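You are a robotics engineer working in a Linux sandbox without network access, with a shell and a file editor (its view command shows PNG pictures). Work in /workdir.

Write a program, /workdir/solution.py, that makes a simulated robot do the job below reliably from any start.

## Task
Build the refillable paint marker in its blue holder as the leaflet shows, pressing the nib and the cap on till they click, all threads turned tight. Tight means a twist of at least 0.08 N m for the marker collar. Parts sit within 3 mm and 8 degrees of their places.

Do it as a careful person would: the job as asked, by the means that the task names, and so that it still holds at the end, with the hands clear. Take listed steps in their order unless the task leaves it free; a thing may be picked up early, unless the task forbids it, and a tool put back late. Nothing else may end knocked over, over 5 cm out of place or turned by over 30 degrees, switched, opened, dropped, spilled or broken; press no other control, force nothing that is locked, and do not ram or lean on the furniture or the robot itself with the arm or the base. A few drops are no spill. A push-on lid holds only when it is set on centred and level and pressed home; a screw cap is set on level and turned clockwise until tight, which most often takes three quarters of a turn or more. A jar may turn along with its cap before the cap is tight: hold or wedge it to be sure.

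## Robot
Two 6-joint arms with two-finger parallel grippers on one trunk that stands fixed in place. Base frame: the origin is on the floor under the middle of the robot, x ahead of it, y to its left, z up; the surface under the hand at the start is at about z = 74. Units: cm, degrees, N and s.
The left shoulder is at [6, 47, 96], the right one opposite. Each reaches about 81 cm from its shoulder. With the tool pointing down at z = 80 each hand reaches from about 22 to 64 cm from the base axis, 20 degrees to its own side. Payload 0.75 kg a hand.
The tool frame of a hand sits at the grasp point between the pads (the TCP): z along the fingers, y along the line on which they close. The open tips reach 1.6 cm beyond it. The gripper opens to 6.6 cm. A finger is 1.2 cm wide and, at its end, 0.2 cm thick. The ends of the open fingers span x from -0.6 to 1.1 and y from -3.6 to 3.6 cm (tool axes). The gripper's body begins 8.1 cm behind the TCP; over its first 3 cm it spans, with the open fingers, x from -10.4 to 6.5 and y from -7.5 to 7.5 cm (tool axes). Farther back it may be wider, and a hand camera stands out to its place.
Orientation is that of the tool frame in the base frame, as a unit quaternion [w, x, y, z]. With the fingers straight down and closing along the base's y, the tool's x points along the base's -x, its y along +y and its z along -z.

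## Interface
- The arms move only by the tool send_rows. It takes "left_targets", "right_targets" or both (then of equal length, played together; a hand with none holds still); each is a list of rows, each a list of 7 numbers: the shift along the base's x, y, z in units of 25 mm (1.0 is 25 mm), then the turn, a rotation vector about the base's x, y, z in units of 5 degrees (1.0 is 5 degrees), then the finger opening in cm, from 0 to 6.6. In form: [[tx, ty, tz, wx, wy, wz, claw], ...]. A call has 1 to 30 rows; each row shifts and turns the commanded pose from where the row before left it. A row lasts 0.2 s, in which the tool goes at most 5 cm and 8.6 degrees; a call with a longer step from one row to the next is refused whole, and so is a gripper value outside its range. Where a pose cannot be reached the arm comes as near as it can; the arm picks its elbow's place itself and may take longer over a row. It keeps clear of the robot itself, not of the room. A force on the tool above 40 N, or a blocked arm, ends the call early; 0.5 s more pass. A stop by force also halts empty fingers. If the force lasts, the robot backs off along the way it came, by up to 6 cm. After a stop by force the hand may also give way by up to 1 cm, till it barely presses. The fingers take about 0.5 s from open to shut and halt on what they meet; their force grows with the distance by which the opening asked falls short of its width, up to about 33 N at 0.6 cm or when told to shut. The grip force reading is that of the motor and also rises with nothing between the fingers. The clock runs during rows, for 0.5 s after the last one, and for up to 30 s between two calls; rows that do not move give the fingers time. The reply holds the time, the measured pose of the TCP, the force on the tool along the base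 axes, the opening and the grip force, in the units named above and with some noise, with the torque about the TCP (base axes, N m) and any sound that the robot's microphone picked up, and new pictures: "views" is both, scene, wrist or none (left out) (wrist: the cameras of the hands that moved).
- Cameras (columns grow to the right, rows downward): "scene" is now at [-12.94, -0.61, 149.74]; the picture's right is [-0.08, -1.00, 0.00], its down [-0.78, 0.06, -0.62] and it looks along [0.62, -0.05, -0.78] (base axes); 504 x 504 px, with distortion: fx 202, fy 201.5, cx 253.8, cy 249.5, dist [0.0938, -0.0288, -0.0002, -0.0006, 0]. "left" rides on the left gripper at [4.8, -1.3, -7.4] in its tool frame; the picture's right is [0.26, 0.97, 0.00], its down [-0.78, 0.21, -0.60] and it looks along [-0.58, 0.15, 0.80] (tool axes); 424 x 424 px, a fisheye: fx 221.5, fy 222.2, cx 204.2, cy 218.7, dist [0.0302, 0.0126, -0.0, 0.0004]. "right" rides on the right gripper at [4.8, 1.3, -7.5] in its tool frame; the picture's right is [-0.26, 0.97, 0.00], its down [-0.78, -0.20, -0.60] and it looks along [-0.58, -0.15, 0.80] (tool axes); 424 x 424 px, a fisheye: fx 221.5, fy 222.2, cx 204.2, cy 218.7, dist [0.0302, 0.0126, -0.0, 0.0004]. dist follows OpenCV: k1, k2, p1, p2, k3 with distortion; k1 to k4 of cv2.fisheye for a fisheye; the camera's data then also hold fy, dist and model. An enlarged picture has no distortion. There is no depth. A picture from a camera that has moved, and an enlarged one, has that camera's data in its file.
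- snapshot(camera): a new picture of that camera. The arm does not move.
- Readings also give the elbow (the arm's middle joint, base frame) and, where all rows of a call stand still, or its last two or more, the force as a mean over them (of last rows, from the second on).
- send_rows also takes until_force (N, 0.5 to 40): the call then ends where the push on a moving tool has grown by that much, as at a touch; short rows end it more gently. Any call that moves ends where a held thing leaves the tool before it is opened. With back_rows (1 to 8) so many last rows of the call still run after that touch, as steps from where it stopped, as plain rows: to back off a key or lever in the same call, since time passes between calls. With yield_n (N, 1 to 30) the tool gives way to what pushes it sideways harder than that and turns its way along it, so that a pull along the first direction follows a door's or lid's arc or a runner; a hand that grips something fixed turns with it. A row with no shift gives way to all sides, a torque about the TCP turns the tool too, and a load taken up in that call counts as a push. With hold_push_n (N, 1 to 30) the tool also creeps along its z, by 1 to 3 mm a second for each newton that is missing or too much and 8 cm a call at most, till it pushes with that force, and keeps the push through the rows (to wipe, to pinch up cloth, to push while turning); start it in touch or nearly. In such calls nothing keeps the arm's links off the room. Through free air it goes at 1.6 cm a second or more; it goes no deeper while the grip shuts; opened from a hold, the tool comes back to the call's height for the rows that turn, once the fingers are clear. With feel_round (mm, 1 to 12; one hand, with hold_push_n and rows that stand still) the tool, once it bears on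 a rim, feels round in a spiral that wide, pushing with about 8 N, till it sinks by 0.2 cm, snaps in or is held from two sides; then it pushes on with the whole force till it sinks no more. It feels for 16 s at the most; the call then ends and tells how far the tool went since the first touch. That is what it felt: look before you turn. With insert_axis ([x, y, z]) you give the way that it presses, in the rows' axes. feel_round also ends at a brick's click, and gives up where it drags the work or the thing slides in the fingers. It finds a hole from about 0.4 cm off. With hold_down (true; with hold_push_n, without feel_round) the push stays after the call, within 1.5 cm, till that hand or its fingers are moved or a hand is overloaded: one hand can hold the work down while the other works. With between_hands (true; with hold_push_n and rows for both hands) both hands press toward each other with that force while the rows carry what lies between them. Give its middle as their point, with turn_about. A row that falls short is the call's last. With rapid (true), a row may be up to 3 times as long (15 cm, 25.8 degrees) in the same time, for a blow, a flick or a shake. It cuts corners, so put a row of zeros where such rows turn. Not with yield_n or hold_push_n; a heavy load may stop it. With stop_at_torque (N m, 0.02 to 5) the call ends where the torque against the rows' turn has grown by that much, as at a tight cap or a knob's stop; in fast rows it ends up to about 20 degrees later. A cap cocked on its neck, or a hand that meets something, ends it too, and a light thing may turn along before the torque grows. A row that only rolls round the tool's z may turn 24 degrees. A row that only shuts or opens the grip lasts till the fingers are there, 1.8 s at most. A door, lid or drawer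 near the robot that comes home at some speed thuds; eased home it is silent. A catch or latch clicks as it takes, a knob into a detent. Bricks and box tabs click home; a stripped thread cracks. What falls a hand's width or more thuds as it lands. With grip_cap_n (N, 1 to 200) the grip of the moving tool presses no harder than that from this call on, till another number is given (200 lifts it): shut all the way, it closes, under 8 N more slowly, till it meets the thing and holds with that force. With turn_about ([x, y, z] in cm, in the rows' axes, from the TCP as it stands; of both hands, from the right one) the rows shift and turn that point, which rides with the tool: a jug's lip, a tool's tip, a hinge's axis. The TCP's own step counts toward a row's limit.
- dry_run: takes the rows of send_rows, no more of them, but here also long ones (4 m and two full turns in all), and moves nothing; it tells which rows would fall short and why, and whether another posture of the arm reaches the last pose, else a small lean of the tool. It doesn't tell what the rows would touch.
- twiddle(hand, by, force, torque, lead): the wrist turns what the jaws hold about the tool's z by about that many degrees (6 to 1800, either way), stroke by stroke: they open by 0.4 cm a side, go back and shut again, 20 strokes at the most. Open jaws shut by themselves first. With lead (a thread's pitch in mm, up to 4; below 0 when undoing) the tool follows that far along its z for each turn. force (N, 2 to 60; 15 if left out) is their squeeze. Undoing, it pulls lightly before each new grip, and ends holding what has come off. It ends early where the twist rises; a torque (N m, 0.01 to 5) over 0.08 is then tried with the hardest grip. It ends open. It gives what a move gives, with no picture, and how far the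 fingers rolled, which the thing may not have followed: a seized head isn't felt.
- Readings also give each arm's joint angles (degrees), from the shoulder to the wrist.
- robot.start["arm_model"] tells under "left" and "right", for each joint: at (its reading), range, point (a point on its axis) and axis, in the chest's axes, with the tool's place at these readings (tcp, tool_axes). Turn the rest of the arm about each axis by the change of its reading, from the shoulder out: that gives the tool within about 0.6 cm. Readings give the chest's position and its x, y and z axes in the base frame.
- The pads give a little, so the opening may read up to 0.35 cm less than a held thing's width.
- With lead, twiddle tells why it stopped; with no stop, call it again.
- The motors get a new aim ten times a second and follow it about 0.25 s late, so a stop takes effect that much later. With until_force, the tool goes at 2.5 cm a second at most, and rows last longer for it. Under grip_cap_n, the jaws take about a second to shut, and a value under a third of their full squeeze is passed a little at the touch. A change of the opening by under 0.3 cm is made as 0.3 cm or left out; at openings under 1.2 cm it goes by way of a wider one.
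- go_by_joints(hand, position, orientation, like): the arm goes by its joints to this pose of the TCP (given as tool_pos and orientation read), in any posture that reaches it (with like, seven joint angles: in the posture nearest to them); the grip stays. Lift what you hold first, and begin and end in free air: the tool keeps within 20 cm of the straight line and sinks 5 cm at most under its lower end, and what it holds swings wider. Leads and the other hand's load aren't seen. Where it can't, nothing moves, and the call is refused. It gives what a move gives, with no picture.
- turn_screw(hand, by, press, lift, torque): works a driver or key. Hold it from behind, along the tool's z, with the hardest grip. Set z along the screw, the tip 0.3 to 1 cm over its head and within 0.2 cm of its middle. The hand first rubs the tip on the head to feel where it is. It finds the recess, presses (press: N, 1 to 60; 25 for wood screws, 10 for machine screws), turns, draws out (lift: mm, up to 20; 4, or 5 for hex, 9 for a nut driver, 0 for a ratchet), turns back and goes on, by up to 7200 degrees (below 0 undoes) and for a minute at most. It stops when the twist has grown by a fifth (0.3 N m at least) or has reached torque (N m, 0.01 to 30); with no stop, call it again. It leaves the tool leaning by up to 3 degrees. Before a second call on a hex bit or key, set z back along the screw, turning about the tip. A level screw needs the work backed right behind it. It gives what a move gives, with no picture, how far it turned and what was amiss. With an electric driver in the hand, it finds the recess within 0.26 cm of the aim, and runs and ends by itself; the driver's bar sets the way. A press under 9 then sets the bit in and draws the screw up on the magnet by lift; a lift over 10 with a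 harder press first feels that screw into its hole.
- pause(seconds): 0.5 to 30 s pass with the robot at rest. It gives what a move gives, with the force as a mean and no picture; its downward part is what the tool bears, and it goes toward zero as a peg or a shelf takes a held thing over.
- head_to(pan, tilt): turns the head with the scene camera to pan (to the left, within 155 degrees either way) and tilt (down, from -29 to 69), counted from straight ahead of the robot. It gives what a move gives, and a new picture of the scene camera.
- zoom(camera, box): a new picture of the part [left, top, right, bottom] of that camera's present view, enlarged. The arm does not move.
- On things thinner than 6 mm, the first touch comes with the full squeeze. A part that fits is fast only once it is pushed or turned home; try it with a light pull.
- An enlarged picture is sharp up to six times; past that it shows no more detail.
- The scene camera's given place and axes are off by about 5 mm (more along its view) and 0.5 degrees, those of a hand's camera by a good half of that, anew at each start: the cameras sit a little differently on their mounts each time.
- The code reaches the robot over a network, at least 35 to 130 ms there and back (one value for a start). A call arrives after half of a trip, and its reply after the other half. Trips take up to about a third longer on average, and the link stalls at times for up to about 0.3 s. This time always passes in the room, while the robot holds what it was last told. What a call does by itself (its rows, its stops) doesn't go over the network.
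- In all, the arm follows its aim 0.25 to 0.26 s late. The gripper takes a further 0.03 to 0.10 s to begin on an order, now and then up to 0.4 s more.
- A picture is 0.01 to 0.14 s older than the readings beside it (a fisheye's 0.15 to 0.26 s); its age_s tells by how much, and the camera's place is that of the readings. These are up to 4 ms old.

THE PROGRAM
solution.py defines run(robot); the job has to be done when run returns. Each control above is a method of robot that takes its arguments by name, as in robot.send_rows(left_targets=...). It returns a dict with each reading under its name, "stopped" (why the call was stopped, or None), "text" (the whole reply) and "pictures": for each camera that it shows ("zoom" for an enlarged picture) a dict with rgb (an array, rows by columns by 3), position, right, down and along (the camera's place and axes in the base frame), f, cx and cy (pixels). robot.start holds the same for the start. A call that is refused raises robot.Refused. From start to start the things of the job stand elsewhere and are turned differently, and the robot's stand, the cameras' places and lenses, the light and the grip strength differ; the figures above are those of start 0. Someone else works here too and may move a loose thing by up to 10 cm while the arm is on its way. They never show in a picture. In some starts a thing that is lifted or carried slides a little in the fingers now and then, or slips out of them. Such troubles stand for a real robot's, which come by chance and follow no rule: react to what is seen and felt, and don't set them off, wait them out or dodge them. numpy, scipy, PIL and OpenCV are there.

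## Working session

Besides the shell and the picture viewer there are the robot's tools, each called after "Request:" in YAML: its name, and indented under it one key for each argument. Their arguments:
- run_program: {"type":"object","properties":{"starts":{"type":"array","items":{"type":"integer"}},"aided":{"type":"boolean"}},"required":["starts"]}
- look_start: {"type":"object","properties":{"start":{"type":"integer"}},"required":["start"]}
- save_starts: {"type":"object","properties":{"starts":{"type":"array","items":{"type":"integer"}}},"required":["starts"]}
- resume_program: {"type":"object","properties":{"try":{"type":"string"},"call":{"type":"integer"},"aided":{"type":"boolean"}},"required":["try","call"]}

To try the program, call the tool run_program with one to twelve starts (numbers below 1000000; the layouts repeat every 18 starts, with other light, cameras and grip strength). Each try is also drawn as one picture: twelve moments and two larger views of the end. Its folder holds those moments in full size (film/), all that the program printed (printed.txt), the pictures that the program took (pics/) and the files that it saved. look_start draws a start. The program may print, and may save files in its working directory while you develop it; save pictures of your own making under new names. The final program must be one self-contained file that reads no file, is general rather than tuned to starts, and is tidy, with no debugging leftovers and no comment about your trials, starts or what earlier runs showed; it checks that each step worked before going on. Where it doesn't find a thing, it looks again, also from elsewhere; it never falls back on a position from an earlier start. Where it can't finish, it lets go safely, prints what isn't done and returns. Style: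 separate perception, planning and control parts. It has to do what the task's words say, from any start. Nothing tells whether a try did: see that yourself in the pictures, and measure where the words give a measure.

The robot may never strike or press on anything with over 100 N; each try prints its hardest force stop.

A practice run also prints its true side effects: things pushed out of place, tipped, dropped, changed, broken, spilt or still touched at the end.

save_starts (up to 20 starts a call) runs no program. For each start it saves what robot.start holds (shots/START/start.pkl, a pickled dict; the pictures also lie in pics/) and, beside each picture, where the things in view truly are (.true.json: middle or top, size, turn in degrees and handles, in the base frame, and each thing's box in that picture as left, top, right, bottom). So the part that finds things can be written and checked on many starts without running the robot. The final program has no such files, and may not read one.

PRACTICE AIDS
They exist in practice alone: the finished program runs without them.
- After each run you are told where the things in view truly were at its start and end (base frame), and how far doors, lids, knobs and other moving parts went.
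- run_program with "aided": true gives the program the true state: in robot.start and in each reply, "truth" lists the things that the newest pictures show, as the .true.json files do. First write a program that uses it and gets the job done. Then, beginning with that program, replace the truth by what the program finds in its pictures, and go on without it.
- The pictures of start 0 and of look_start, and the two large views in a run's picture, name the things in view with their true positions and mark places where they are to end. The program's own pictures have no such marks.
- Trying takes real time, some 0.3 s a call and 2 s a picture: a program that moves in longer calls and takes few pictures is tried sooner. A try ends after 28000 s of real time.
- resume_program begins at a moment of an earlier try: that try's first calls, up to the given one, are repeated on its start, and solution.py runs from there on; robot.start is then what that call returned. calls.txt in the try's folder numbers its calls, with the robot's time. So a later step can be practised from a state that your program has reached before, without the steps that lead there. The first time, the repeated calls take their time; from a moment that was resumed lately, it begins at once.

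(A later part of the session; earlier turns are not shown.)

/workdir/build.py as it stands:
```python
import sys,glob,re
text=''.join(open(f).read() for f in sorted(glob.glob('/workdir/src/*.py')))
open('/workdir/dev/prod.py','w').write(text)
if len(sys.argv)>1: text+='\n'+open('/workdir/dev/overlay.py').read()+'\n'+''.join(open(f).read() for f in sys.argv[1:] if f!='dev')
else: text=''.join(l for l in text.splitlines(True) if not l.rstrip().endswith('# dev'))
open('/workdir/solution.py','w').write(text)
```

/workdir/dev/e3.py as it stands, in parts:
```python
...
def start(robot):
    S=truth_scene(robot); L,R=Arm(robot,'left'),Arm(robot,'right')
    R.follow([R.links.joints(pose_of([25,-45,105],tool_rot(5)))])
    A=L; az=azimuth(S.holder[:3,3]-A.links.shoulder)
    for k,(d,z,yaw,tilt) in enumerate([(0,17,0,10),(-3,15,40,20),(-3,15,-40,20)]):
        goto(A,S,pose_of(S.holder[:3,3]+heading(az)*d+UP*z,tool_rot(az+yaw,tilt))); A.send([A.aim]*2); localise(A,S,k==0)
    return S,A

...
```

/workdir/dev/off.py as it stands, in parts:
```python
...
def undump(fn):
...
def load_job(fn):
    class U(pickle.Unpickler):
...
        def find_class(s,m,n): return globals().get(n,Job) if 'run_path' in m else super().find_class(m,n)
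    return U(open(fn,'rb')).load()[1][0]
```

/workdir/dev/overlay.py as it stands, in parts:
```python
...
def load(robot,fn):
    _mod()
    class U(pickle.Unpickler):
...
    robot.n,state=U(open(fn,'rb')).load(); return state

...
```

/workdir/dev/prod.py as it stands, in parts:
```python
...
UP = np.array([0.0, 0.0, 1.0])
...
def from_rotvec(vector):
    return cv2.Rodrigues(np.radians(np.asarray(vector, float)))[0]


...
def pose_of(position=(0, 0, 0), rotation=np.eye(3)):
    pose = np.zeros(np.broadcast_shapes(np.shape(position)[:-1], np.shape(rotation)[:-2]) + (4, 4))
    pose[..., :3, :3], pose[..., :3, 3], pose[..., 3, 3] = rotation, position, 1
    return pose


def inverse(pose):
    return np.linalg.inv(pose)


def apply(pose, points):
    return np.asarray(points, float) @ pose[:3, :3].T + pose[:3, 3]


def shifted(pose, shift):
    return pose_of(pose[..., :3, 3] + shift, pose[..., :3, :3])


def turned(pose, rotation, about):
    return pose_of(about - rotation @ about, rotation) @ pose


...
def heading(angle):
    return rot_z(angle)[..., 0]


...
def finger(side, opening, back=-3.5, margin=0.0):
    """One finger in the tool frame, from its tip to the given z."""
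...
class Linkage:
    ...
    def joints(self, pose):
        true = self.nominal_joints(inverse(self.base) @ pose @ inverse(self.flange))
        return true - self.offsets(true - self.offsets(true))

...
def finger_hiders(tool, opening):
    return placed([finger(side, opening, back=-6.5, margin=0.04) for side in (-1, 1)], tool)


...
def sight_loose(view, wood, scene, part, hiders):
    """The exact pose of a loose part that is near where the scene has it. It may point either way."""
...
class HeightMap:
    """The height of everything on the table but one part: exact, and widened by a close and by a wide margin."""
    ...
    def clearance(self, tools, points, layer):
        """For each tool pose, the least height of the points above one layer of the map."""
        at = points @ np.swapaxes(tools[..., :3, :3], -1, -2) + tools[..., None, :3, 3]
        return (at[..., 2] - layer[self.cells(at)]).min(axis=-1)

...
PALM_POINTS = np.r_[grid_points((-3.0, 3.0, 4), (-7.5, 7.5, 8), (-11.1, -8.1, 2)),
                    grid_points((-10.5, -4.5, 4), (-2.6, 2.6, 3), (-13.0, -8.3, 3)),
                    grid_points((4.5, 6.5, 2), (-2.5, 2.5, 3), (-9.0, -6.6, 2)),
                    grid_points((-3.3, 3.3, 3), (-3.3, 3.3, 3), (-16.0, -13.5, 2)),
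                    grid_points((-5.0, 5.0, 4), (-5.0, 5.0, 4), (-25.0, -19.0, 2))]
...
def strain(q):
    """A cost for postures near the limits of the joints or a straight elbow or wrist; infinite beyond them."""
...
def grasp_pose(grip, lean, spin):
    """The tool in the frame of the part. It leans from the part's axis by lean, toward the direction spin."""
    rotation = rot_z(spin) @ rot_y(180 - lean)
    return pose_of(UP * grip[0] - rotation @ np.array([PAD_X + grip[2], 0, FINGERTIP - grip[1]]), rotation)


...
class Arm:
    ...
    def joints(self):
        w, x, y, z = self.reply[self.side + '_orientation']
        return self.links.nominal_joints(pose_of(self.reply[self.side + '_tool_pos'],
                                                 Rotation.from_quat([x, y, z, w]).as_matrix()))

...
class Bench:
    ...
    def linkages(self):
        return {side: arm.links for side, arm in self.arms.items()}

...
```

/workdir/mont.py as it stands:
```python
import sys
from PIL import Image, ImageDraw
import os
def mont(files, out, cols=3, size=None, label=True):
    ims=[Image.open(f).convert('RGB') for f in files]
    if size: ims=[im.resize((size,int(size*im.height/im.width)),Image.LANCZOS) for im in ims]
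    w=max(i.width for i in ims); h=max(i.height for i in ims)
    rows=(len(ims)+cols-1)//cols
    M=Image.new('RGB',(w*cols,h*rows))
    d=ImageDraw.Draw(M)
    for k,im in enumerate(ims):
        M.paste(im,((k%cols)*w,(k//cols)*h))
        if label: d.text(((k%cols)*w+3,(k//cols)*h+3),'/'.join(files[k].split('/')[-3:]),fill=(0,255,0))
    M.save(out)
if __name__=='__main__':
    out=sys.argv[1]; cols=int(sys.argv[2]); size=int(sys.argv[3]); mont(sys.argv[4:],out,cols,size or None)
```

```bash
cd /workdir && cat src/25*; cat dev/overlay.py; cat dev/off.py; cat tmp/r6b.py; cat dev/resume.py; cat res.sh brief.sh
```

```text
# ======================================================================
# Perception: finding the things on the table
# ======================================================================

def log_colours(rgb):
    return np.log(np.asarray(rgb, np.float32) + 6)


def rough_holder(view, table):
    """The holder's rough pose: a blue disc at its place on a wood-coloured board."""
    colours = log_colours(cv2.GaussianBlur(view.rgb, (0, 0), 1.0))
    warmth = colours[..., 0] - colours[..., 2]
    places = grid_points((26, 64, 39), (-35, 35, 71), (table + BOARD_THICKNESS,) * 2 + (1,))

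    def mean_warmth(points, yaw):
        return view.sample(warmth, view.project(places[:, None] + points @ rot_z(yaw).T)).mean(axis=1)

    circle = heading(np.arange(0, 360, 30.0))
    disc = mean_warmth(np.r_[circle * 2, circle * 4] + UP * 1.6, 0)
    rim = np.array([(x, y, 0) for x, y in grid_points((-12, 6.5, 5), (-21, 21, 2))]
                   + [(6.5, y, 0) for y in (-16, -11, 11, 16)])
    beyond = rim + np.where(np.abs(rim[:, 1:2]) > 20, [0, 3, 0] * np.sign(rim), [3.5, 0, 0])
    yaws = np.arange(-30, 31, 5.0)
    score = np.array([mean_warmth(circle * 8 * [0.9, 1, 0] - [1, 0, 0], yaw) - disc
                      + mean_warmth(rim, yaw) - mean_warmth(beyond, yaw) for yaw in yaws])
    turn, place = np.unravel_index(score.argmax(), score.shape)
    return pose_of(places[place], rot_z(yaws[turn]))


def fit_board(views, rough):
    """Fits holder and board. Gives their pose set level, and the change of the cameras' poses that goes with it."""
    body = placed(HOLDER + [BOARD]) + STANDS
    spread, about = freedom(1.0, [0.6, 0.6, 3]), rough[:3, 3]
    fit = fit_pose(body, rough, views[:1], spread, about, reaches=(5, 4, 3, 2))
    fit = fit_pose(body, rough, views[1:], spread, about, reaches=(10, 7, 5, 3, 2, 2), start=fit.pose)
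    level = pose_of(fit.pose[:3, 3], rot_z(azimuth(fit.pose[:3, 0])))
    return Fit(level, fit.match), level @ inverse(fit.pose)


def follow_holder(view, scene):
    """The holder's present pose: it is loose, so it may have been moved or turned."""
    body, spread = scene.marker(), freedom([0.5, 0.5, 0.001], [0.001, 0.001, 5])
    fit = fit_pose(body, scene.holder, [view], spread, scene.holder[:3, 3], scene.loose_bodies(), (6, 4, 3, 2, 2))
    if fit.match < 0.4:
        middle = slide_to_edges(body, scene.holder, view, scene.holder[:3, 3], 13.0)[:3, 3]
        place = view.at_height(view.project(middle), scene.holder[2, 3])
        fit = best_fit([fit] + [fit_pose(body, pose_of(place, rot_z(turn)), [view], spread, place, reaches=(6, 4, 3, 2, 2))
                                for turn in (0, 20, -20)])
    change = twist_between(scene.holder, fit.pose)
    log('holder', fit.match, change)  # dev
    return fit.pose if fit.match > 0.4 and (np.hypot(*change[:2]) > 0.15 or abs(change[5]) > 2) else scene.holder


def find_leaflet(view, holder):
    """The leaflet's pose: a bright sheet that stands on the darker table behind the board."""
    table = holder[2, 3] - BOARD_THICKNESS
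    light = log_colours(cv2.GaussianBlur(view.rgb, (0, 0), 0.7))[..., 2]
    places = apply(holder, grid_points((9, 38, 59), (-20, 20, 81), (-BOARD_THICKNESS,) * 2 + (1,)))
    half = LEAFLET_WIDTH / 2
    inside, outside = (np.r_[grid_points((0, 0, 1), (-half + 1, half - 1, 14), (d, d, 1)),
                             grid_points((0, 0, 1), (d - half, half - d, 2), (1, 13, 5))] for d in (0.5, -0.9))
    best = (0.15, None)
    for yaw in np.arange(-30, 31, 1.5):
        rotation = holder[:3, :3] @ rot_z(yaw) @ rot_y(LEAFLET_LEAN)
        within, without = (view.sample(light, view.project(places[:, None] + p @ rotation.T)) for p in (inside, outside))
        score = np.clip(within - without, -0.1, 0.5).mean(axis=1)
        if score.max() > best[0]:
            best = (score.max(), pose_of(np.r_[places[score.argmax(), :2], table], rotation))
    return best[1]


def outline_mask(view, body, grow=0):
    """The pixels that a body covers."""
    mask = np.zeros((view.size,) * 2, np.uint8)
    for solid, pose in body:
        points = apply(pose, solid.hull)
        points = points[unit(points - view.eye) @ view.pose[:3, 2] > 0.1]
        if len(points) > 2:
            cv2.fillConvexPoly(mask, cv2.convexHull(np.clip(view.project(points), -4e3, 4e3).round().astype(np.int32)), 1)
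    return cv2.dilate(mask, cv2.getStructuringElement(cv2.MORPH_ELLIPSE, (2 * grow + 1,) * 2)) > 0


# Brightness, red over green and blue over green, as logarithms and against the board's wood, with their spreads.
COLOURS = {'black': ((-1.4, -0.13, 0.28), (0.5, 0.2, 0.25)), 'pink': ((-0.35, 0.8, 0.7), (0.5, 0.25, 0.2)),
           'white': ((0.3, -0.15, 0.25), (0.4, 0.09, 0.11)), 'blue': ((-0.25, -0.62, 0.68), (0.45, 0.22, 0.2)),
           'yellow': ((-0.1, 0.0, -0.65), (0.5, 0.12, 0.25)), 'grey': ((-0.35, -0.15, 0.28), (0.45, 0.07, 0.09)),
           'felt': ((0.05, -0.12, 0.21), (0.45, 0.07, 0.09)), 'steel': ((-0.1, -0.09, 0.16), (0.5, 0.1, 0.12)),
           'navy': ((-0.45, -0.38, 0.49), (0.45, 0.09, 0.1)), 'dark pink': ((-1.15, 1.0, 0.8), (0.5, 0.4, 0.3)),
           'dark grey': ((-1.25, -0.18, 0.32), (0.45, 0.1, 0.12)), 'dark yellow': ((-1.1, 0.07, -0.85), (0.6, 0.15, 0.4))}


def wood_colour(view, board):
    pixels = view.project(apply(board, grid_points((-14, 6, 11), (-21, 21, 22), (0, 0, 1))))
    colours = log_colours(view.sample(view.rgb, pixels[view.within(pixels)][None])[0])
    warmth = colours[:, 0] - colours[:, 2]
    return np.median(colours[warmth >= np.median(warmth)], axis=0)


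def likeness(colours, wood, name):
    """From 0 to 1, how well the picture's colours suit the named one."""
    red, green, blue = np.moveaxis(log_colours(colours) - wood, -1, 0)
    mean, spread = np.array(COLOURS[name], np.float32)
    return np.exp(-0.5 * (((np.stack([(red + green + blue) / 3, red - green, blue - green], axis=-1) - mean)
                           / spread) ** 2).sum(axis=-1))


def visible_skin(body, view, hiders=(), gap=4.0):
    """The pixels at which a body's faces show, and the names of their colours."""
    found = []
    for solid, pose in body:
        points, names = solid.skin(apply(inverse(pose), view.eye), gap / view.scale(pose[:3, 3]))
        found.append((apply(pose, points), names))
    points, names = (np.concatenate(x) for x in zip(*found))
    keep = view.within(view.project(points)) & unhidden(points, view.eye, list(body) + list(hiders))
    return view.project(points[keep]), names[keep]


def colour_match(body, view, wood, hiders=()):
    """From 0 to 1, how well the view shows a body's colours; each colour counts by the root of its area."""
    pixels, names = visible_skin(body, view, hiders)
    if not len(pixels):
        return 0.0
    colours = view.sample(view.rgb, pixels[None])[0]
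    kinds, counts = np.unique(names, return_counts=True)
    return float(np.average([likeness(colours[names == name], wood, name).mean() for name in kinds], weights=counts ** 0.5))


def glint(view, wood, pose):
    """From 0 to 1, how brightly the ball shines. It mirrors what is round it, so from afar it has no outline."""
    spots = view.project(BALL.middle(pose) + grid_points((-0.4, 0.4, 9), (-0.4, 0.4, 9), (0, 0, 1)))
    return float(np.clip((log_colours(view.sample(view.rgb, spots[None])) - wood).min(axis=2).max() / 0.25, 0, 1))


def stances(part):
    """The ways in which a part can rest: upright, upside down and on its side."""
    count = 2 * max(int(3 * part.height), 6)
    return [np.eye(3)] if part is BALL else [np.eye(3), rot_y(180)] + [lying(360 * k / count) for k in range(count)]


def variants(part, pose):
    """Poses that look much like this one: the barrel's flats may face other ways."""
    return [pose @ pose_of(rotation=rot_z(a)) for a in ((0, 20, -20) if part is BARREL else (0,))]


def right_way_up(part, pose):
    """The ring is the same upside down, and the ball every way."""
    if part is BALL:
        return pose_of(part.middle(pose) - UP * part.radius)
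    return turned(pose, from_rotvec(pose[:3, 0] * 180), part.middle(pose)) if part is RING and pose[2, 2] < 0 else pose


def rest_on_ray(scene, part, rotation, view, pixel):
    """The pose in which the part, turned like this, rests with its middle seen at this pixel."""
    above = part.middle(part.resting(rotation, np.zeros(3)))[2]
    levels = scene.table + np.array([0, BOARD_THICKNESS, BOARD_THICKNESS + PEDESTAL_SEAT, BOARD_THICKNESS + HOLDER[0].high])
    places = np.array([view.at_height(pixel, level + above) - UP * above for level in levels])
    return part.resting(rotation, places[np.argmin(np.abs(scene.floor(places) - levels) - 1e-3 * levels)])


class Search:
    """Looks for parts in one view, first by spots of their colours and then by their shapes in every stance."""

    def __init__(self, view, wood, scene, hiders=()):
        self.view, self.wood, self.scene = view, wood, scene
        self.smooth = cv2.GaussianBlur(view.rgb, (0, 0), 0.8)
        self.likes = {}
        self.edges = np.array([view.edge_map(22.5 * b, 1.2) for b in range(8)])
        pixels = grid_points(*[(0, view.size - 1, view.size)] * 2).reshape(view.size, view.size, 2)
        x, y, _ = np.moveaxis(apply(inverse(scene.board), view.at_height(pixels, scene.table + 1.5)), -1, 0)
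        leaflet = placed([] if scene.leaflet is None else [LEAFLET], scene.leaflet)
        free = (x > -30) & (x < 25) & (np.abs(y) < 45) & view.within(pixels) \
            & ~outline_mask(view, list(hiders) + leaflet + carried(scene.marker()[1:], scene.holder), 2)
        board = outline_mask(view, placed([BOARD], scene.board)).astype(np.uint8)
        rim = cv2.morphologyEx(board, cv2.MORPH_GRADIENT, np.ones((7, 7))) > 0
        self.busy = cv2.dilate(self.edges.max(axis=0) ** 2 * ~rim * free, np.ones((5, 5)))

    def colour_maps(self, part):
        """For each of the part's colours, where it shows outside the other parts."""
        free = ~outline_mask(self.view, self.scene.loose_bodies(part), 1)
        names = {name for solid in part.solids for name in solid.colours}
        self.likes.update({name: likeness(self.smooth, self.wood, name) for name in names - set(self.likes)})
        return {name: self.likes[name] * free for name in names}

    def spots(self, part):
        """Pixels round which the part's colours are thickest, each with its weight."""
        evidence = np.max(list(self.colour_maps(part).values()), axis=0) * self.busy
        below = self.view.at_height(self.view.centre, self.scene.table)
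        radius = (part.radius * part.height) ** 0.5 * self.view.focal[0] / min(np.linalg.norm(below - self.view.eye),
                                                                               1.5 * (self.view.eye - below)[2])
        evidence = cv2.GaussianBlur(evidence.astype(np.float32), (0, 0), min(0.6 * radius, 30), borderType=cv2.BORDER_CONSTANT)
        peaks = np.argwhere((evidence == cv2.dilate(evidence, np.ones((9, 9)))) & (evidence > 0.02))
        return [(evidence[y, x], np.array([x, y], float)) for y, x in peaks]

    def slide(self, part, rotation, pixel, likes):
        """The best place near a pixel for the part in one stance, with a rough score."""
        view, pose = self.view, rest_on_ray(self.scene, part, rotation, self.view, pixel)
        body, gap = placed(part.solids, pose), max(0.09 * part.height * view.scale(pose[:3, 3]), 3)
        points, normals = visible_edges(body, view, gap=0.7 * gap)
        skin, names = visible_skin(body, view, gap=gap)
        if len(points) < 8 or len(skin) < 3:
            return 0.0, pose
        reach = min(0.3 * part.height + 0.4, 2.5) * view.scale(pose[:3, 3])
        shifts = grid_points(*[(-reach, reach, int(min(1.3 * reach, 50)) + 1)] * 2)

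        def mean_of(maps, layers, pixels):
            x, y = np.clip((pixels + shifts[:, None]).round().astype(int), 0, view.size - 1).transpose(2, 0, 1)
            return maps[layers, y, x].mean(axis=1)

        score = mean_of(self.edges, np.round(azimuth(normals) / 22.5).astype(int) % 8, view.project(points)) \
            * (0.2 + mean_of(likes[1], [likes[0].index(name) for name in names], skin))
        return score.max(), rest_on_ray(self.scene, part, rotation, view, pixel + shifts[score.argmax()])

    def examine(self, part, pixel):
        """The likeliest pose of a part near a pixel."""
        maps = self.colour_maps(part)
        likes = list(maps), np.array(list(maps.values()))
        rough = [self.slide(part, rotation, pixel, likes) for rotation in stances(part)]
        others = [pose for _, pose in sorted(rough[1:], key=lambda r: -r[0])[:4]]
        return best_fit(self.confirm(part, pose) for pose in others + variants(part, rough[0][1]))

    def confirm(self, part, pose):
        """Fits a part near a pose. The match tells of its edges, its colours, how much of it shows and how it stands."""
        hiders = self.scene.surroundings(part)
        fit = Fit(pose, glint(self.view, self.wood, pose)) if part is BALL else fit_pose(
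            placed(part.solids), pose, [self.view], freedom([0.3, 0.3, 0.05], [2, 2, 8]), part.middle(pose), hiders,
            reaches=(5, 4, 3, 2, 2))
        hull = apply(fit.pose, part.hull)
        shown = np.mean(self.view.within(self.view.project(hull)) & unhidden(hull + UP * 0.1, self.view.eye, hiders))
        fit.match *= colour_match(placed(part.solids, fit.pose), self.view, self.wood, hiders) * min(1.15 * shown, 1) \
            * (1 if fit.pose[2, 2] > 0.7 else 0.8)
        return fit


def find_part(part, searches, expected=None):
    """A part's pose, or None. It is first looked for where it is expected."""
    best = Fit(None, 0.18)
    for search in searches if expected is not None else ():
        if search.view.within(search.view.project(part.middle(expected))):
            best = best_fit([best, search.confirm(part, expected)])
    spots = sorted(((weight, search, pixel) for search in searches for weight, pixel in search.spots(part)),
                   key=lambda spot: -spot[0]) if best.match < 0.33 else []
    for _, search, pixel in spots[:7]:
        best = best_fit([best, search.examine(part, pixel)])
        if best.match > 0.4:
            break
    return best
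import pickle, os, time
np.set_printoptions(precision=2,suppress=True,linewidth=220)
LOG=open('log.txt','a')
def log(*a): print(*[round(float(x),2) if isinstance(x,(float,np.floating)) else x for x in a],file=LOG,flush=True)
def tool_rot(yaw,tilt=0): return rot_z(yaw)@rot_y(180-tilt)
class Proxy:
    def __init__(s,robot,n=0): s.r=robot; s.n=n; s.start=robot.start; s.Refused=robot.Refused; s.truth={}; s.take(robot.start)
    def take(s,r):
        for t in r.get('truth') or []: s.truth[t['name']]=t
    def __getattr__(s,k):
        if k in('r','__getstate__','__setstate__'): raise AttributeError(k)
        f=getattr(s.r,k)
        def g(**kw):
            s.n+=1; r=f(**kw); s.take(r)
            odd={a:b for a,b in r.items() if a not in s.start and a not in('truth','pictures') and 'mean' not in a and 'allow' not in a and a!='taken' and 'times;' not in a}
            if r.get('stopped') or odd or 'reach' in r['text']: log('  #',s.n,k,r.get('stopped'),'|',r['text'][:r['text'].find('clock')][:200].replace('\n',' '),str(odd)[:200])
            return r
        return g
    def T(s,name): return [t for n,t in s.truth.items() if name.split()[-1] in n][0]
DN=[0]
def draw(view,bodies,tag,hiders=(),size=636,gamma=.75):
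    sc=size/view.size; im=cv2.resize((255*(view.rgb/255.)**gamma).astype(np.uint8),(size,size),interpolation=cv2.INTER_CUBIC)
    for k,b in enumerate(bodies):
        if not len(b): continue
        other=[x for j,o in enumerate(bodies) if j!=k for x in o]
        for u in view.project(visible_edges(b,view,list(hiders)+other,gap=6)[0]):
            cv2.circle(im,tuple(np.round(((u+.5)*sc-.5)*16).astype(int)),13,[(0,255,0),(0,255,255),(255,0,0)][k%3],-1,cv2.LINE_AA,4)
    if tag is None: return im
    DN[0]+=1; cv2.putText(im,f'{DN[0]} {tag}',(4,18),0,.6,(255,255,0),2)
    cv2.imwrite(f'd{DN[0]:03d}_{tag.replace(" ","_")}.jpg',im[...,::-1],[1,92])

import sys,types
def _mod():
    m=types.ModuleType(__name__); m.__dict__.update(globals()); sys.modules[__name__]=m
def save(robot,tag,*state):
    _mod()
    class P(pickle.Pickler):
        def persistent_id(s,o): return 'robot' if isinstance(o,Proxy) else 'refused' if o is robot.Refused else o.name if isinstance(o,Part) else None
    with open(f'{tag}.pkl','wb') as f: P(f).dump((robot.n,state))
    log('saved',tag,robot.n)
def load(robot,fn):
    _mod()
    class U(pickle.Unpickler):
        def persistent_load(s,k): return robot if k=='robot' else robot.Refused if k=='refused' else [p for p in PARTS if p.name==k][0]
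    robot.n,state=U(open(fn,'rb')).load(); return state

def truth(job,part):
    try: t=job.robot.T(part.name); return (t['centre'],t['yaw'],t['tilt'])
    except Exception: return None
T0=time.time()
def report(job): log('END',[p.name for p in job.done],job.robot.n,round(time.time()-T0)); print('done',len(job.done),'calls',job.robot.n,'real',round(time.time()-T0),'setbacks',open('log.txt').read().count('SETBACK'),'rims',open('log.txt').read().count('RIM'))

def dump(tag,view,*more):
    _mod(); strip=lambda w:{k:x for k,x in w.__dict__.items() if k!='slopes'}
    v=[strip(w) for w in view] if isinstance(view,list) else strip(view)
    class P(pickle.Pickler):
        def persistent_id(s,o): return o.name if isinstance(o,Part) else None
    with open(f'v{DN[0]+1:03d}_{tag.replace(" ","_")}.pkl','wb') as f: P(f).dump((v,more))
import os; os.chdir('/workdir/tmp')
exec(open('/workdir/dev/prod.py').read()); exec(open('/workdir/dev/overlay.py').read())
import json,glob
def loadpic(fn):
    fn=fn.replace('.png','').replace('.json','')
    d=json.load(open(fn+'.json')); d['rgb']=cv2.imread(fn+'.png')[...,::-1].copy(); return d
def montage(ims,cols=3,fn='/workdir/tmp/m.png'):
    h=max(i.shape[0] for i in ims); w=max(i.shape[1] for i in ims)
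    M=np.zeros((h*((len(ims)+cols-1)//cols),w*cols,3),np.uint8)
    for k,i in enumerate(ims): M[k//cols*h:k//cols*h+i.shape[0],k%cols*w:k%cols*w+i.shape[1]]=i
    cv2.imwrite(fn,M[...,::-1])
def true_pose(t,part):
    c=np.array(t['centre']); return c,t['tilt'],t['yaw']
def dataset():
    for fn in sorted(glob.glob('/workdir/runs/00[89]_start*/rec.pkl'),key=lambda f:int(f.split('start')[1].split('/')[0])):
        R=pickle.load(open(fn,'rb')); n=int(fn.split('start')[1].split('/')[0])
        yield n,{t['name'].split()[-1]:t for t in R[0][1]['truth']},[View(R[1][1]['pictures']['scene'])]+[View(r['pictures']['zoom']) for t,r in R[2:]]
def undump(fn):
    class U(pickle.Unpickler):
        def persistent_load(s,k): return [p for p in PARTS if p.name==k][0]
        def find_class(s,m,n): return globals()[n] if n in('Scene','Solid','Block','Fit') else super().find_class(m,n)
    v,more=U(open(fn,'rb')).load()
    def mk(v):
        view=View.__new__(View); view.__dict__.update(v)
        smooth=cv2.GaussianBlur(view.rgb.astype(np.float32),(0,0),1.0); view.slopes=[cv2.Sobel(smooth,cv2.CV_32F,1-k,k,scale=0.125) for k in (0,1)]
        return view
    return ([mk(w) for w in v] if isinstance(v,list) else mk(v),*more)
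def load_job(fn):
    class U(pickle.Unpickler):
        def persistent_load(s,k): return None if k in('robot','refused') else [p for p in PARTS if p.name==k][0]
        def find_class(s,m,n): return globals().get(n,Job) if 'run_path' in m else super().find_class(m,n)
    return U(open(fn,'rb')).load()[1][0]
exec(open('/workdir/dev/off.py').read())
view,wood,scene,part,tool,width=undump('/workdir/runs/028_start24/v017_loose_foam_ring.pkl')
fit=sight_loose(view,wood,scene,part,finger_hiders(tool,width))
job=load_job('/workdir/runs/028_start24/valve.pkl')
for dx in (-.3,-.2,-.1,0,.1,.2,.4):
    scene.loose[part]=shifted(fit.pose,[dx,0,0]); leg=plan_leg(scene,job.linkages,part,{'left':0,'right':0})
    print(dx,None if leg is None else (leg.side,round(leg.cost,1),leg.tool[:3,2],leg.tool[:3,0],(inverse(leg.tool)@scene.loose[part])[:3,3],leg.goal is None))
def run(robot):
    robot=Proxy(robot); job,=load(robot,PKL)
    try: job.build()
    except Setback as setback: print('Not done',setback)
    job.free_hands(); report(job)
#!/bin/bash
# usage: res.sh runs/020_start7 barrel [script]
cd /workdir; echo "PKL='/workdir/$1/$2.pkl'" > tmp/pkl.py; python3 build.py tmp/pkl.py ${3:-dev/resume.py}; grep "saved $2" $1/log.txt
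#!/bin/bash
# brief.sh rundir : the main events
for d in "$@"; do echo "== $d"; grep -E "^LEG|SETBACK|enter|^held|down seen|^CLASP|  #|stroke True|set down|^END|^board|ball at|^fitted (barrel|valve|foam|nib|cap)|^loose" $d/log.txt | grep -v "torque grew" | sed -E 's/ \[[^]]*\]$//; s/  +/ /g; s/array//g' | cut -c1-130; done
```

```bash
cd /workdir && python3 build.py dev && sed -n '/DONE valve/,$p' runs/028_start24/log.txt | cut -c1-200 | head -60; ls runs/028_start24 | head -80; cat tmp/r6.py; cat shots/6/pics/*scene*.true.json | head -c 2500
```

```text
DONE valve 101
saved valve 101
holder 0.8 [ 0.08 -0.03  0.    0.    0.    0.21]
  found cap 0.69 (array([45.76,  2.55, 77.97]), array([-0.,  0.,  1.]))
  found foam ring 0.39 (array([53.98,  3.49, 74.44]), array([0.03, 0.  , 1.  ]))
  found collar 0.52 (array([35.51, -3.01, 77.44]), array([ 0., -0.,  1.]))
  found nib 0.52 (array([ 37.91, -14.24,  76.84]), array([0.  , 0.01, 1.  ]))
LEG foam ring left 16.19 lean 21.49 (array([30.86,  0.99, 75.19]), array([0., 0., 1.]))
loc left 0.82 [-0.1   0.11  0.29 -2.59 -1.29  0.53] [0.05 0.06 0.04 0.17 0.19 0.15]
loc left 0.75 [ 0.02 -0.05 -0.19  0.29 -0.37  0.23] [0.07 0.05 0.04 0.12 0.25 0.16]
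loc left 0.78 [ 0.17  0.06  0.17  0.34 -0.18  0.36] [0.04 0.07 0.05 0.2  0.13 0.15]
loc left 0.59 [ 0.06 -0.08 -0.15  0.21  0.28  0.2 ] [0.03 0.08 0.13 0.26 0.28 0.13]
  ways [(1.94, 0.84)]
  gap -0.14 [0.   0.   0.03 0.55 0.57 9.14]
loose foam ring 0.84 [-0.11 -0.08 -0.05] [0.03 0.02 1.  ] above floor -0.07
SETBACK foam ring the foam ring is out of reach
holder 0.8 [ 0.09 -0.03  0.    0.    0.    0.29]
  found cap 0.71 (array([45.76,  2.54, 77.97]), array([-0.01,  0.  ,  1.  ]))
  found foam ring 0.37 (array([53.98,  3.49, 74.44]), array([0.01, 0.  , 1.  ]))
  found collar 0.53 (array([35.51, -3.01, 77.44]), array([0., 0., 1.]))
  found nib 0.5 (array([ 37.91, -14.24,  76.84]), array([0.01, 0.02, 1.  ]))
SETBACK foam ring the foam ring is out of reach
holder 0.81 [ 0.08 -0.03  0.    0.    0.    0.08]
  found cap 0.66 (array([45.76,  2.54, 77.97]), array([-0.  ,  0.01,  1.  ]))
  found foam ring 0.35 (array([53.98,  3.49, 74.44]), array([0.01, 0.  , 1.  ]))
  found collar 0.5 (array([35.51, -3.01, 77.44]), array([0., 0., 1.]))
  found nib 0.49 (array([ 37.93, -14.23,  76.84]), array([-0.  ,  0.01,  1.  ]))
SETBACK foam ring the foam ring is out of reach
holder 0.8 [ 0.09 -0.03  0.    0.    0.    0.05]
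  found cap 0.68 (array([45.74,  2.54, 77.96]), array([0.  , 0.01, 1.  ]))
  found foam ring 0.38 (array([53.98,  3.49, 74.44]), array([0.01, 0.  , 1.  ]))
  found collar 0.53 (array([35.51, -3.01, 77.44]), array([0., 0., 1.]))
  found nib 0.49 (array([ 37.91, -14.24,  76.83]), array([0.  , 0.01, 1.  ]))
SETBACK foam ring the foam ring is out of reach
holder 0.82 [ 0.09 -0.03  0.    0.    0.    0.3 ]
  found cap 0.66 (array([45.74,  2.53, 77.96]), array([0.  , 0.01, 1.  ]))
  found foam ring 0.39 (array([53.98,  3.49, 74.44]), array([0.01, 0.  , 1.  ]))
  found collar 0.54 (array([35.51, -3.01, 77.44]), array([0., 0., 1.]))
  found nib 0.46 (array([ 37.93, -14.24,  76.84]), array([-0.  ,  0.02,  1.  ]))
SETBACK foam ring the foam ring is out of reach
holder 0.8 [ 0.09 -0.03  0.    0.    0.    0.21]
  found cap 0.63 (array([45.74,  2.53, 77.96]), array([0.  , 0.01, 1.  ]))
  found foam ring 0.38 (array([53.98,  3.49, 74.44]), array([0.01, 0.  , 1.  ]))
  found collar 0.51 (array([35.51, -3.01, 77.44]), array([0., 0., 1.]))
  found nib 0.47 (array([ 37.9 , -14.24,  76.83]), array([0.  , 0.01, 1.  ]))
SETBACK foam ring the foam ring is out of reach
END ['barrel', 'ball', 'valve'] 133 468
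ball.pkl
barrel.pkl
calls.txt
d001_survey.jpg
d002_loose_barrel.jpg
d003_hover_barrel.jpg
d004_down_barrel.jpg
d005_fitted_barrel.jpg
d006_survey.jpg
d007_loose_ball.jpg
d008_hover_ball.jpg
d009_bore.jpg
d010_survey.jpg
d011_loose_valve.jpg
d012_hover_valve.jpg
d013_down_valve.jpg
d014_fitted_valve.jpg
d015_survey.jpg
d016_loc.jpg
d017_loose_foam_ring.jpg
d018_survey.jpg
d019_survey.jpg
d020_survey.jpg
d021_survey.jpg
d022_survey.jpg
film
film.png
log.txt
pics
printed.txt
solution.py
v002_loose_barrel.pkl
v003_held_barrel.pkl
v004_held_barrel.pkl
v005_fitted_barrel.pkl
v007_loose_ball.pkl
v008_held_ball.pkl
v009_bore.pkl
v011_loose_valve.pkl
v012_held_valve.pkl
v013_held_valve.pkl
v014_fitted_valve.pkl
v017_loose_foam_ring.pkl
valve.pkl
exec(open('/workdir/dev/off.py').read())
view,wood,scene,part,tool,width=undump('/workdir/runs/028_start24/v017_loose_foam_ring.pkl')
fit=sight_loose(view,wood,scene,part,finger_hiders(tool,width)); scene.loose[part]=fit.pose
print(apply(inverse(scene.board),fit.pose[:3,3]),{p.name:part.middle(q) for p,q in scene.loose.items()})
job=load_job('/workdir/runs/028_start24/valve.pkl')
H=HeightMap(scene,part)
for side,links in job.linkages.items():
  G,leans=grasps_of(part); T=grasp_frame(fit.pose)@G
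  q=links.joints(T); st=np.maximum(strain(q),strain(links.joints(shifted(T,UP*5))))
  for i,j in zip(*np.nonzero(np.isfinite(st)&(T[...,2,2]<-.2))):
    f=H.clearance(T[i,j],finger_points(opening_for(part)),H.exact); p=H.clearance(T[i,j],PALM_POINTS,H.close)
    if f>-.8 and p>-1: print(side,'grip',i//len(LEANS),'lean',leans[i],'spin',SPINS[j],'elbow %.0f strain %.1f finger %.2f palm %.2f'%(q[i,j,2],st[i,j],f,p))
{"time_s": 0.0, "things": [{"name": "marker barrel", "centre": [38.1, 6.0, 80.1], "size": [2.8, 3.2, 9.9], "yaw": -49.0, "tilt": 0, "foot_top_z": [75.2, 85.1], "box": [261, 283, 271, 304]}, {"name": "mixing ball", "centre": [32.5, 6.5, 76.8], "size": [1.2, 1.2, 1.2], "yaw": 90.0, "tilt": 0, "foot_top_z": [76.2, 77.4]}, {"name": "marker valve", "centre": [36.4, 0.7, 77.2], "size": [2.0, 2.0, 4.0], "yaw": 130.0, "tilt": 0, "foot_top_z": [75.2, 79.2], "box": [277, 301, 283, 309]}, {"name": "foam ring", "centre": [53.5, 2.9, 74.4], "size": [1.5, 1.5, 0.9], "yaw": -74.0, "tilt": 0, "foot_top_z": [74.0, 74.9]}, {"name": "marker collar", "centre": [35.1, -3.5, 77.4], "size": [2.8, 2.8, 4.5], "yaw": 93.0, "tilt": 0, "foot_top_z": [75.2, 79.7], "box": [287, 303, 295, 316]}, {"name": "felt nib", "centre": [37.5, -14.7, 76.8], "size": [1.0, 1.0, 3.3], "yaw": 126.0, "tilt": 0, "foot_top_z": [75.2, 78.5], "box": [321, 306, 325, 313]}, {"name": "broad marker cap", "centre": [45.3, 2.0, 78.0], "size": [3.0, 3.0, 5.6], "yaw": -70.0, "tilt": 0, "foot_top_z": [75.2, 80.8], "box": [274, 276, 283, 291]}, {"name": "marker parts board", "centre": [39.5, -7.5, 75.8], "size": [45.0, 26.0, 3.6], "yaw": -90.0, "tilt": 0, "foot_top_z": [74.0, 77.6], "box": [235, 271, 373, 352]}, {"name": "marker holder", "centre": [44.5, -7.5, 77.1], "size": [10.4, 10.4, 3.8], "yaw": -90.0, "tilt": 0, "foot_top_z":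 [75.2, 79.0], "box": [289, 281, 317, 305]}, {"name": "marker leaflet", "centre": [69.6, 2.7, 87.3], "size": [42.0, 19.3, 26.5], "yaw": -95.0, "tilt": 0, "foot_top_z": [74.0, 100.5], "box": [233, 187, 343, 273]}]}
```

```bash
cd /workdir && export OMP_NUM_THREADS=1 && python3 tmp/r6.py; python3 tmp/r6b.py; python3 mont.py tmp/m.png 3 500 runs/028_start24/d015_survey.jpg runs/028_start24/d016_loc.jpg runs/028_start24/d017_loose_foam_ring.jpg
```

```text
[ 9.   10.33 -1.25] {'cap': array([45.77,  2.54, 75.63]), 'foam ring': array([53.86,  3.41, 74.39]), 'collar': array([35.51, -3.01, 75.64]), 'nib': array([ 37.9 , -14.25,  75.64])}
left grip 0 lean -30.0 spin 170.0 elbow 57 strain 1.0 finger -0.54 palm -0.38
left grip 0 lean -30.0 spin 180.0 elbow 50 strain 0.9 finger -0.54 palm -0.38
left grip 0 lean -20.0 spin 160.0 elbow 46 strain 1.6 finger -0.77 palm 1.09
left grip 0 lean -20.0 spin 170.0 elbow 42 strain 1.8 finger -0.36 palm 1.09
left grip 0 lean 20.0 spin 340.0 elbow 42 strain 0.6 finger -0.77 palm -0.95
left grip 1 lean -30.0 spin 180.0 elbow 51 strain 0.9 finger -0.59 palm -0.44
left grip 1 lean -20.0 spin 170.0 elbow 43 strain 1.6 finger -0.78 palm 1.08
left grip 1 lean 20.0 spin 330.0 elbow 43 strain 0.5 finger -0.57 palm 1.85
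left grip 1 lean 20.0 spin 340.0 elbow 41 strain 0.8 finger -0.16 palm -0.75
left grip 2 lean -30.0 spin 160.0 elbow 61 strain 1.2 finger -0.29 palm 0.04
left grip 2 lean -30.0 spin 170.0 elbow 56 strain 1.0 finger -0.29 palm -0.14
left grip 2 lean -30.0 spin 180.0 elbow 49 strain 1.0 finger 0.12 palm -0.14
left grip 2 lean -20.0 spin 150.0 elbow 47 strain 1.8 finger -0.57 palm 1.61
left grip 2 lean -20.0 spin 160.0 elbow 45 strain 1.7 finger -0.16 palm 1.29
left grip 2 lean -20.0 spin 170.0 elbow 40 strain 1.9 finger -0.16 palm 0.79
-0.3 None
-0.2 ('left', np.float64(26.4), array([ 0.34, -0.06, -0.94]), array([ 0.93, -0.16,  0.34]), array([-0.16,  0.  ,  1.92]), False)
-0.1 ('left', np.float64(26.4), array([ 0.34, -0.06, -0.94]), array([ 0.93, -0.16,  0.34]), array([-0.16,  0.  ,  1.92]), False)
0 ('left', np.float64(26.5), array([ 0.34, -0.06, -0.94]), array([ 0.93, -0.16,  0.34]), array([-0.16,  0.  ,  1.92]), False)
0.1 ('left', np.float64(26.2), array([ 0.34, -0.06, -0.94]), array([ 0.93, -0.16,  0.34]), array([0.16, 0.  , 1.83]), False)
0.2 ('left', np.float64(26.0), array([ 0.47, -0.17, -0.87]), array([ 0.81, -0.3 ,  0.5 ]), array([-0.25,  0.  ,  1.88]), False)
0.4 ('left', np.float64(14.4), array([ 0.32, -0.12, -0.94]), array([ 0.88, -0.32,  0.34]), array([-0.16,  0.  ,  1.92]), False)
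```

View /workdir/tmp/m.png

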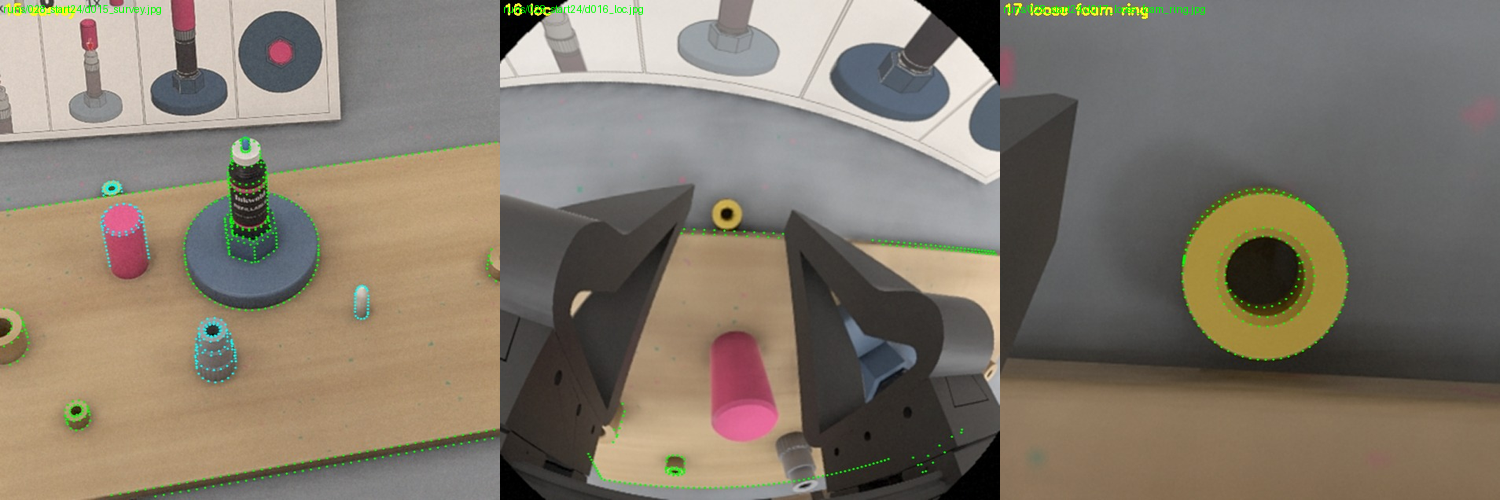

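```bash
cd /workdir && export OMP_NUM_THREADS=1 && cat > tmp/r6c.py <<'E'
exec(open('/workdir/dev/off.py').read())
import pickle
S=pickle.load(open('/workdir/shots/6/start.pkl','rb')); print(S['arm_model']['left']['range'],S['arm_model']['left']['at'])
view,wood,scene,part,tool,width=undump('/workdir/runs/028_start24/v017_loose_foam_ring.pkl')
fit=sight_loose(view,wood,scene,part,finger_hiders(tool,width)); 
pose=pose_of(apply(scene.board,[9.0,10.35,-1.2])); scene.loose[part]=pose
job=load_job('/workdir/runs/028_start24/valve.pkl')
H=HeightMap(scene,part)
links=job.linkages['left']
def dense(opening):
    c=finger(1,opening).corners
    p=np.concatenate([np.linspace(c[i],c[i]+(c[i+4]-c[i])*.5,40) for i in range(4)])
    return np.r_[p,p*[1,-1,1]]
def sd(points):
    p=apply(inverse(scene.board),points)
    dx,dz=p[:,0]-8,p[:,2]
    d=np.where((dx>0)&(dz>0),np.hypot(dx,dz),np.maximum(dx,dz))
    return d.min(),(p[:,2]+1.2).min()
R=[]
for gi,grip in enumerate(part.grips):
 for lean in range(-30,31,5):
  for cant in (-15,-10,0,10,15):
   for spin in range(0,360,10):
    g=grasp_pose(grip,lean,spin); T=pose@g
    about=apply(pose,UP*grip[0]); T=turned(T,from_rotvec(heading(spin)*cant),about)
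    st=max(strain(links.joints(T)),strain(links.joints(shifted(T,UP*5))))
    if not np.isfinite(st): continue
    b,t=sd(apply(T,dense(2.62))); pm=H.clearance(T,PALM_POINTS,H.close)
    R.append((min(b,t),b,t,pm,gi,lean,cant,spin,st,*links.joints(T)))
R=np.array(R); R=R[np.argsort(-R[:,0])]
for r in R[R[:,3]>0.2][:25]: print(r)
print()
for r in R[(R[:,3]>0.2)&(R[:,6]==0)][:8]: print(r)
print()
for r in R[:12]: print(r)
E
python3 tmp/r6c.py
```

```text
[[-175.0, 175.0], [-104.0, 70.0], [0.0, 0.0], [2.0, 178.0], [-175.0, 175.0], [-105.0, 126.0], [-175.0, 175.0]] [51.31, 13.23, 0.0, 73.0, 0.0, 94.65, 51.12]
[  0.1    0.19   0.1    1.79   2.   -15.    10.   170.     1.69 -42.29  63.65  44.08  -0.25  54.31 146.51]
[  0.1    0.19   0.1    0.33   1.    15.   -10.   350.     0.84 -41.91  65.4   40.16  -0.38  56.48 -33.07]
[  0.09   0.09   0.1    1.79   2.   -15.    10.   180.     1.54 -43.42  63.99  43.38   3.92  55.01 133.51]
[  0.09   0.09   0.1    0.33   1.    15.   -10.     0.     0.91 -42.94  65.48  40.01   3.67  56.86 -45.79]
[  0.09   0.12   0.09   1.67   2.   -20.    10.   170.     1.24 -43.33  60.05  52.55   4.15  45.4  142.56]
[  0.06   0.06   0.08   1.     2.   -25.    10.   170.     1.13 -44.41  57.55  59.17  10.29  37.61 136.63]
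[  0.04   0.04   0.34   0.65   2.   -25.     0.   180.     1.46 -48.33  65.5   42.25  22.1   57.06 122.03]
[  0.03   0.03   0.1    5.45   2.   -15.    10.   160.     1.98 -41.16  64.05  43.27  -4.4   55.16 159.48]
[ -0.    -0.     0.09   1.01   2.   -20.    10.   180.     1.06 -44.72  60.95  50.71   9.72  47.61 128.27]
[ -0.01   0.31  -0.01   5.95   2.   -10.    15.   170.     2.16 -39.81  65.74  39.82  -9.1   58.51 152.55]
[ -0.01   0.12  -0.01   2.58   2.   -10.    15.   180.     1.69 -40.86  64.32  42.7   -5.5   55.7  140.22]
[ -0.01  -0.01   0.35   0.84   2.   -20.     0.   170.     1.91 -46.17  65.82  40.17  13.71  58.38 138.22]
[ -0.01  -0.01   0.09   4.36   1.    20.   -10.   340.     0.14 -41.61  61.26  49.59  -2.02  46.95 -22.29]
[ -0.01  -0.01   0.09   2.47   2.   -20.    10.   160.     1.48 -41.9   59.9   52.85  -1.93  45.04 157.43]
[ -0.02   0.1   -0.02   5.1    2.   -15.    15.   160.     1.79 -39.53  62.52  47.15 -10.98  51.5  163.91]
[ -0.02   0.26  -0.02   5.1    2.   -15.    15.   170.     1.43 -40.8   61.28  49.69  -6.29  48.62 150.52]
[ -0.02   0.01  -0.02   1.87   2.   -15.    15.   180.     1.17 -42.14  60.81  50.66  -0.91  47.46 136.37]
[ -0.02   0.1   -0.02   4.72   1.    15.   -15.   340.     0.51 -39.26  64.32  43.15 -10.77  53.72 -16.3 ]
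[ -0.02   0.26  -0.02   0.43   1.    15.   -15.   350.     0.32 -40.42  62.73  46.38  -6.29  50.51 -29.27]
[ -0.02   0.01  -0.02   0.42   1.    15.   -15.     0.     0.29 -41.65  61.96  47.95  -1.12  49.02 -43.06]
[ -0.03  -0.03   0.07   0.27   2.   -30.    10.   170.     1.06 -45.53  55.84  64.57  19.11  30.91 127.83]
[ -0.03   0.05  -0.03   4.05   1.    20.   -15.   340.     0.04 -39.99  60.02  52.92  -9.35  43.43 -17.2 ]
[ -0.03   0.05  -0.03   2.77   2.   -20.    15.   160.     1.57 -40.28  58.78  55.94  -9.5   41.62 162.85]
[ -0.03   0.12  -0.03   1.84   2.   -20.    15.   170.     1.28 -41.86  58.19  57.16  -2.32  39.91 146.93]
[ -0.04  -0.04   0.08   1.92   2.   -25.    10.   160.     1.41 -42.68  57.01  60.28   1.74  35.93 153.93]

[  0.04   0.04   0.34   0.65   2.   -25.     0.   180.     1.46 -48.33  65.5   42.25  22.1   57.06 122.03]
[ -0.01  -0.01   0.35   0.84   2.   -20.     0.   170.     1.91 -46.17  65.82  40.17  13.71  58.38 138.22]
[ -0.08  -0.08   0.34   0.65   2.   -25.     0.   170.     1.21 -47.18  62.15  49.09  19.46  50.04 132.7 ]
[ -0.13  -0.13   0.35   1.34   2.   -20.     0.   160.     1.72 -45.09  63.57  44.75  10.34  53.89 150.12]
[ -0.18  -0.18   0.34   0.65   2.   -25.     0.   160.     1.3  -45.83  59.93  53.64  15.18  44.67 145.4 ]
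[ -0.2   -0.2    0.11   0.43   0.   -25.     0.   180.     1.36 -48.52  65.18  43.34  22.34  56.4  121.48]
[ -0.26  -0.26   0.15   1.14   0.   -20.     0.   170.     1.75 -46.32  65.26  41.71  13.9   57.47 137.78]
[ -0.29  -0.29   0.35   1.66   2.   -20.     0.   150.     1.79 -43.89  62.24  47.45   6.06  51.01 163.09]

[  0.1    0.19   0.1    1.79   2.   -15.    10.   170.     1.69 -42.29  63.65  44.08  -0.25  54.31 146.51]
[  0.1    0.19   0.1    0.33   1.    15.   -10.   350.     0.84 -41.91  65.4   40.16  -0.38  56.48 -33.07]
[  0.09   0.09   0.1    1.79   2.   -15.    10.   180.     1.54 -43.42  63.99  43.38   3.92  55.01 133.51]
[  0.09   0.09   0.1    0.33   1.    15.   -10.     0.     0.91 -42.94  65.48  40.01   3.67  56.86 -45.79]
[  0.09   0.12   0.09   1.67   2.   -20.    10.   170.     1.24 -43.33  60.05  52.55   4.15  45.4  142.56]
[  0.09   0.12   0.09  -0.35   1.    20.   -10.   350.     0.18 -42.93  61.23  49.66   3.83  47.08 -36.76]
[  0.06   0.06   0.08   1.     2.   -25.    10.   170.     1.13 -44.41  57.55  59.17  10.29  37.61 136.63]
[  0.06   0.06   0.08  -1.08   1.    25.   -10.   350.     0.11 -44.    58.36  56.87   9.68  39.01 -42.36]
[  0.04   0.04   0.34   0.65   2.   -25.     0.   180.     1.46 -48.33  65.5   42.25  22.1   57.06 122.03]
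[  0.03   0.03   0.1    5.45   2.   -15.    10.   160.     1.98 -41.16  64.05  43.27  -4.4   55.16 159.48]
[ -0.    -0.     0.09  -0.35   1.    20.   -10.     0.     0.32 -44.22  61.94  48.21   9.27  49.03 -50.79]
[ -0.    -0.     0.09   1.01   2.   -20.    10.   180.     1.06 -44.72  60.95  50.71   9.72  47.61 128.27]
```

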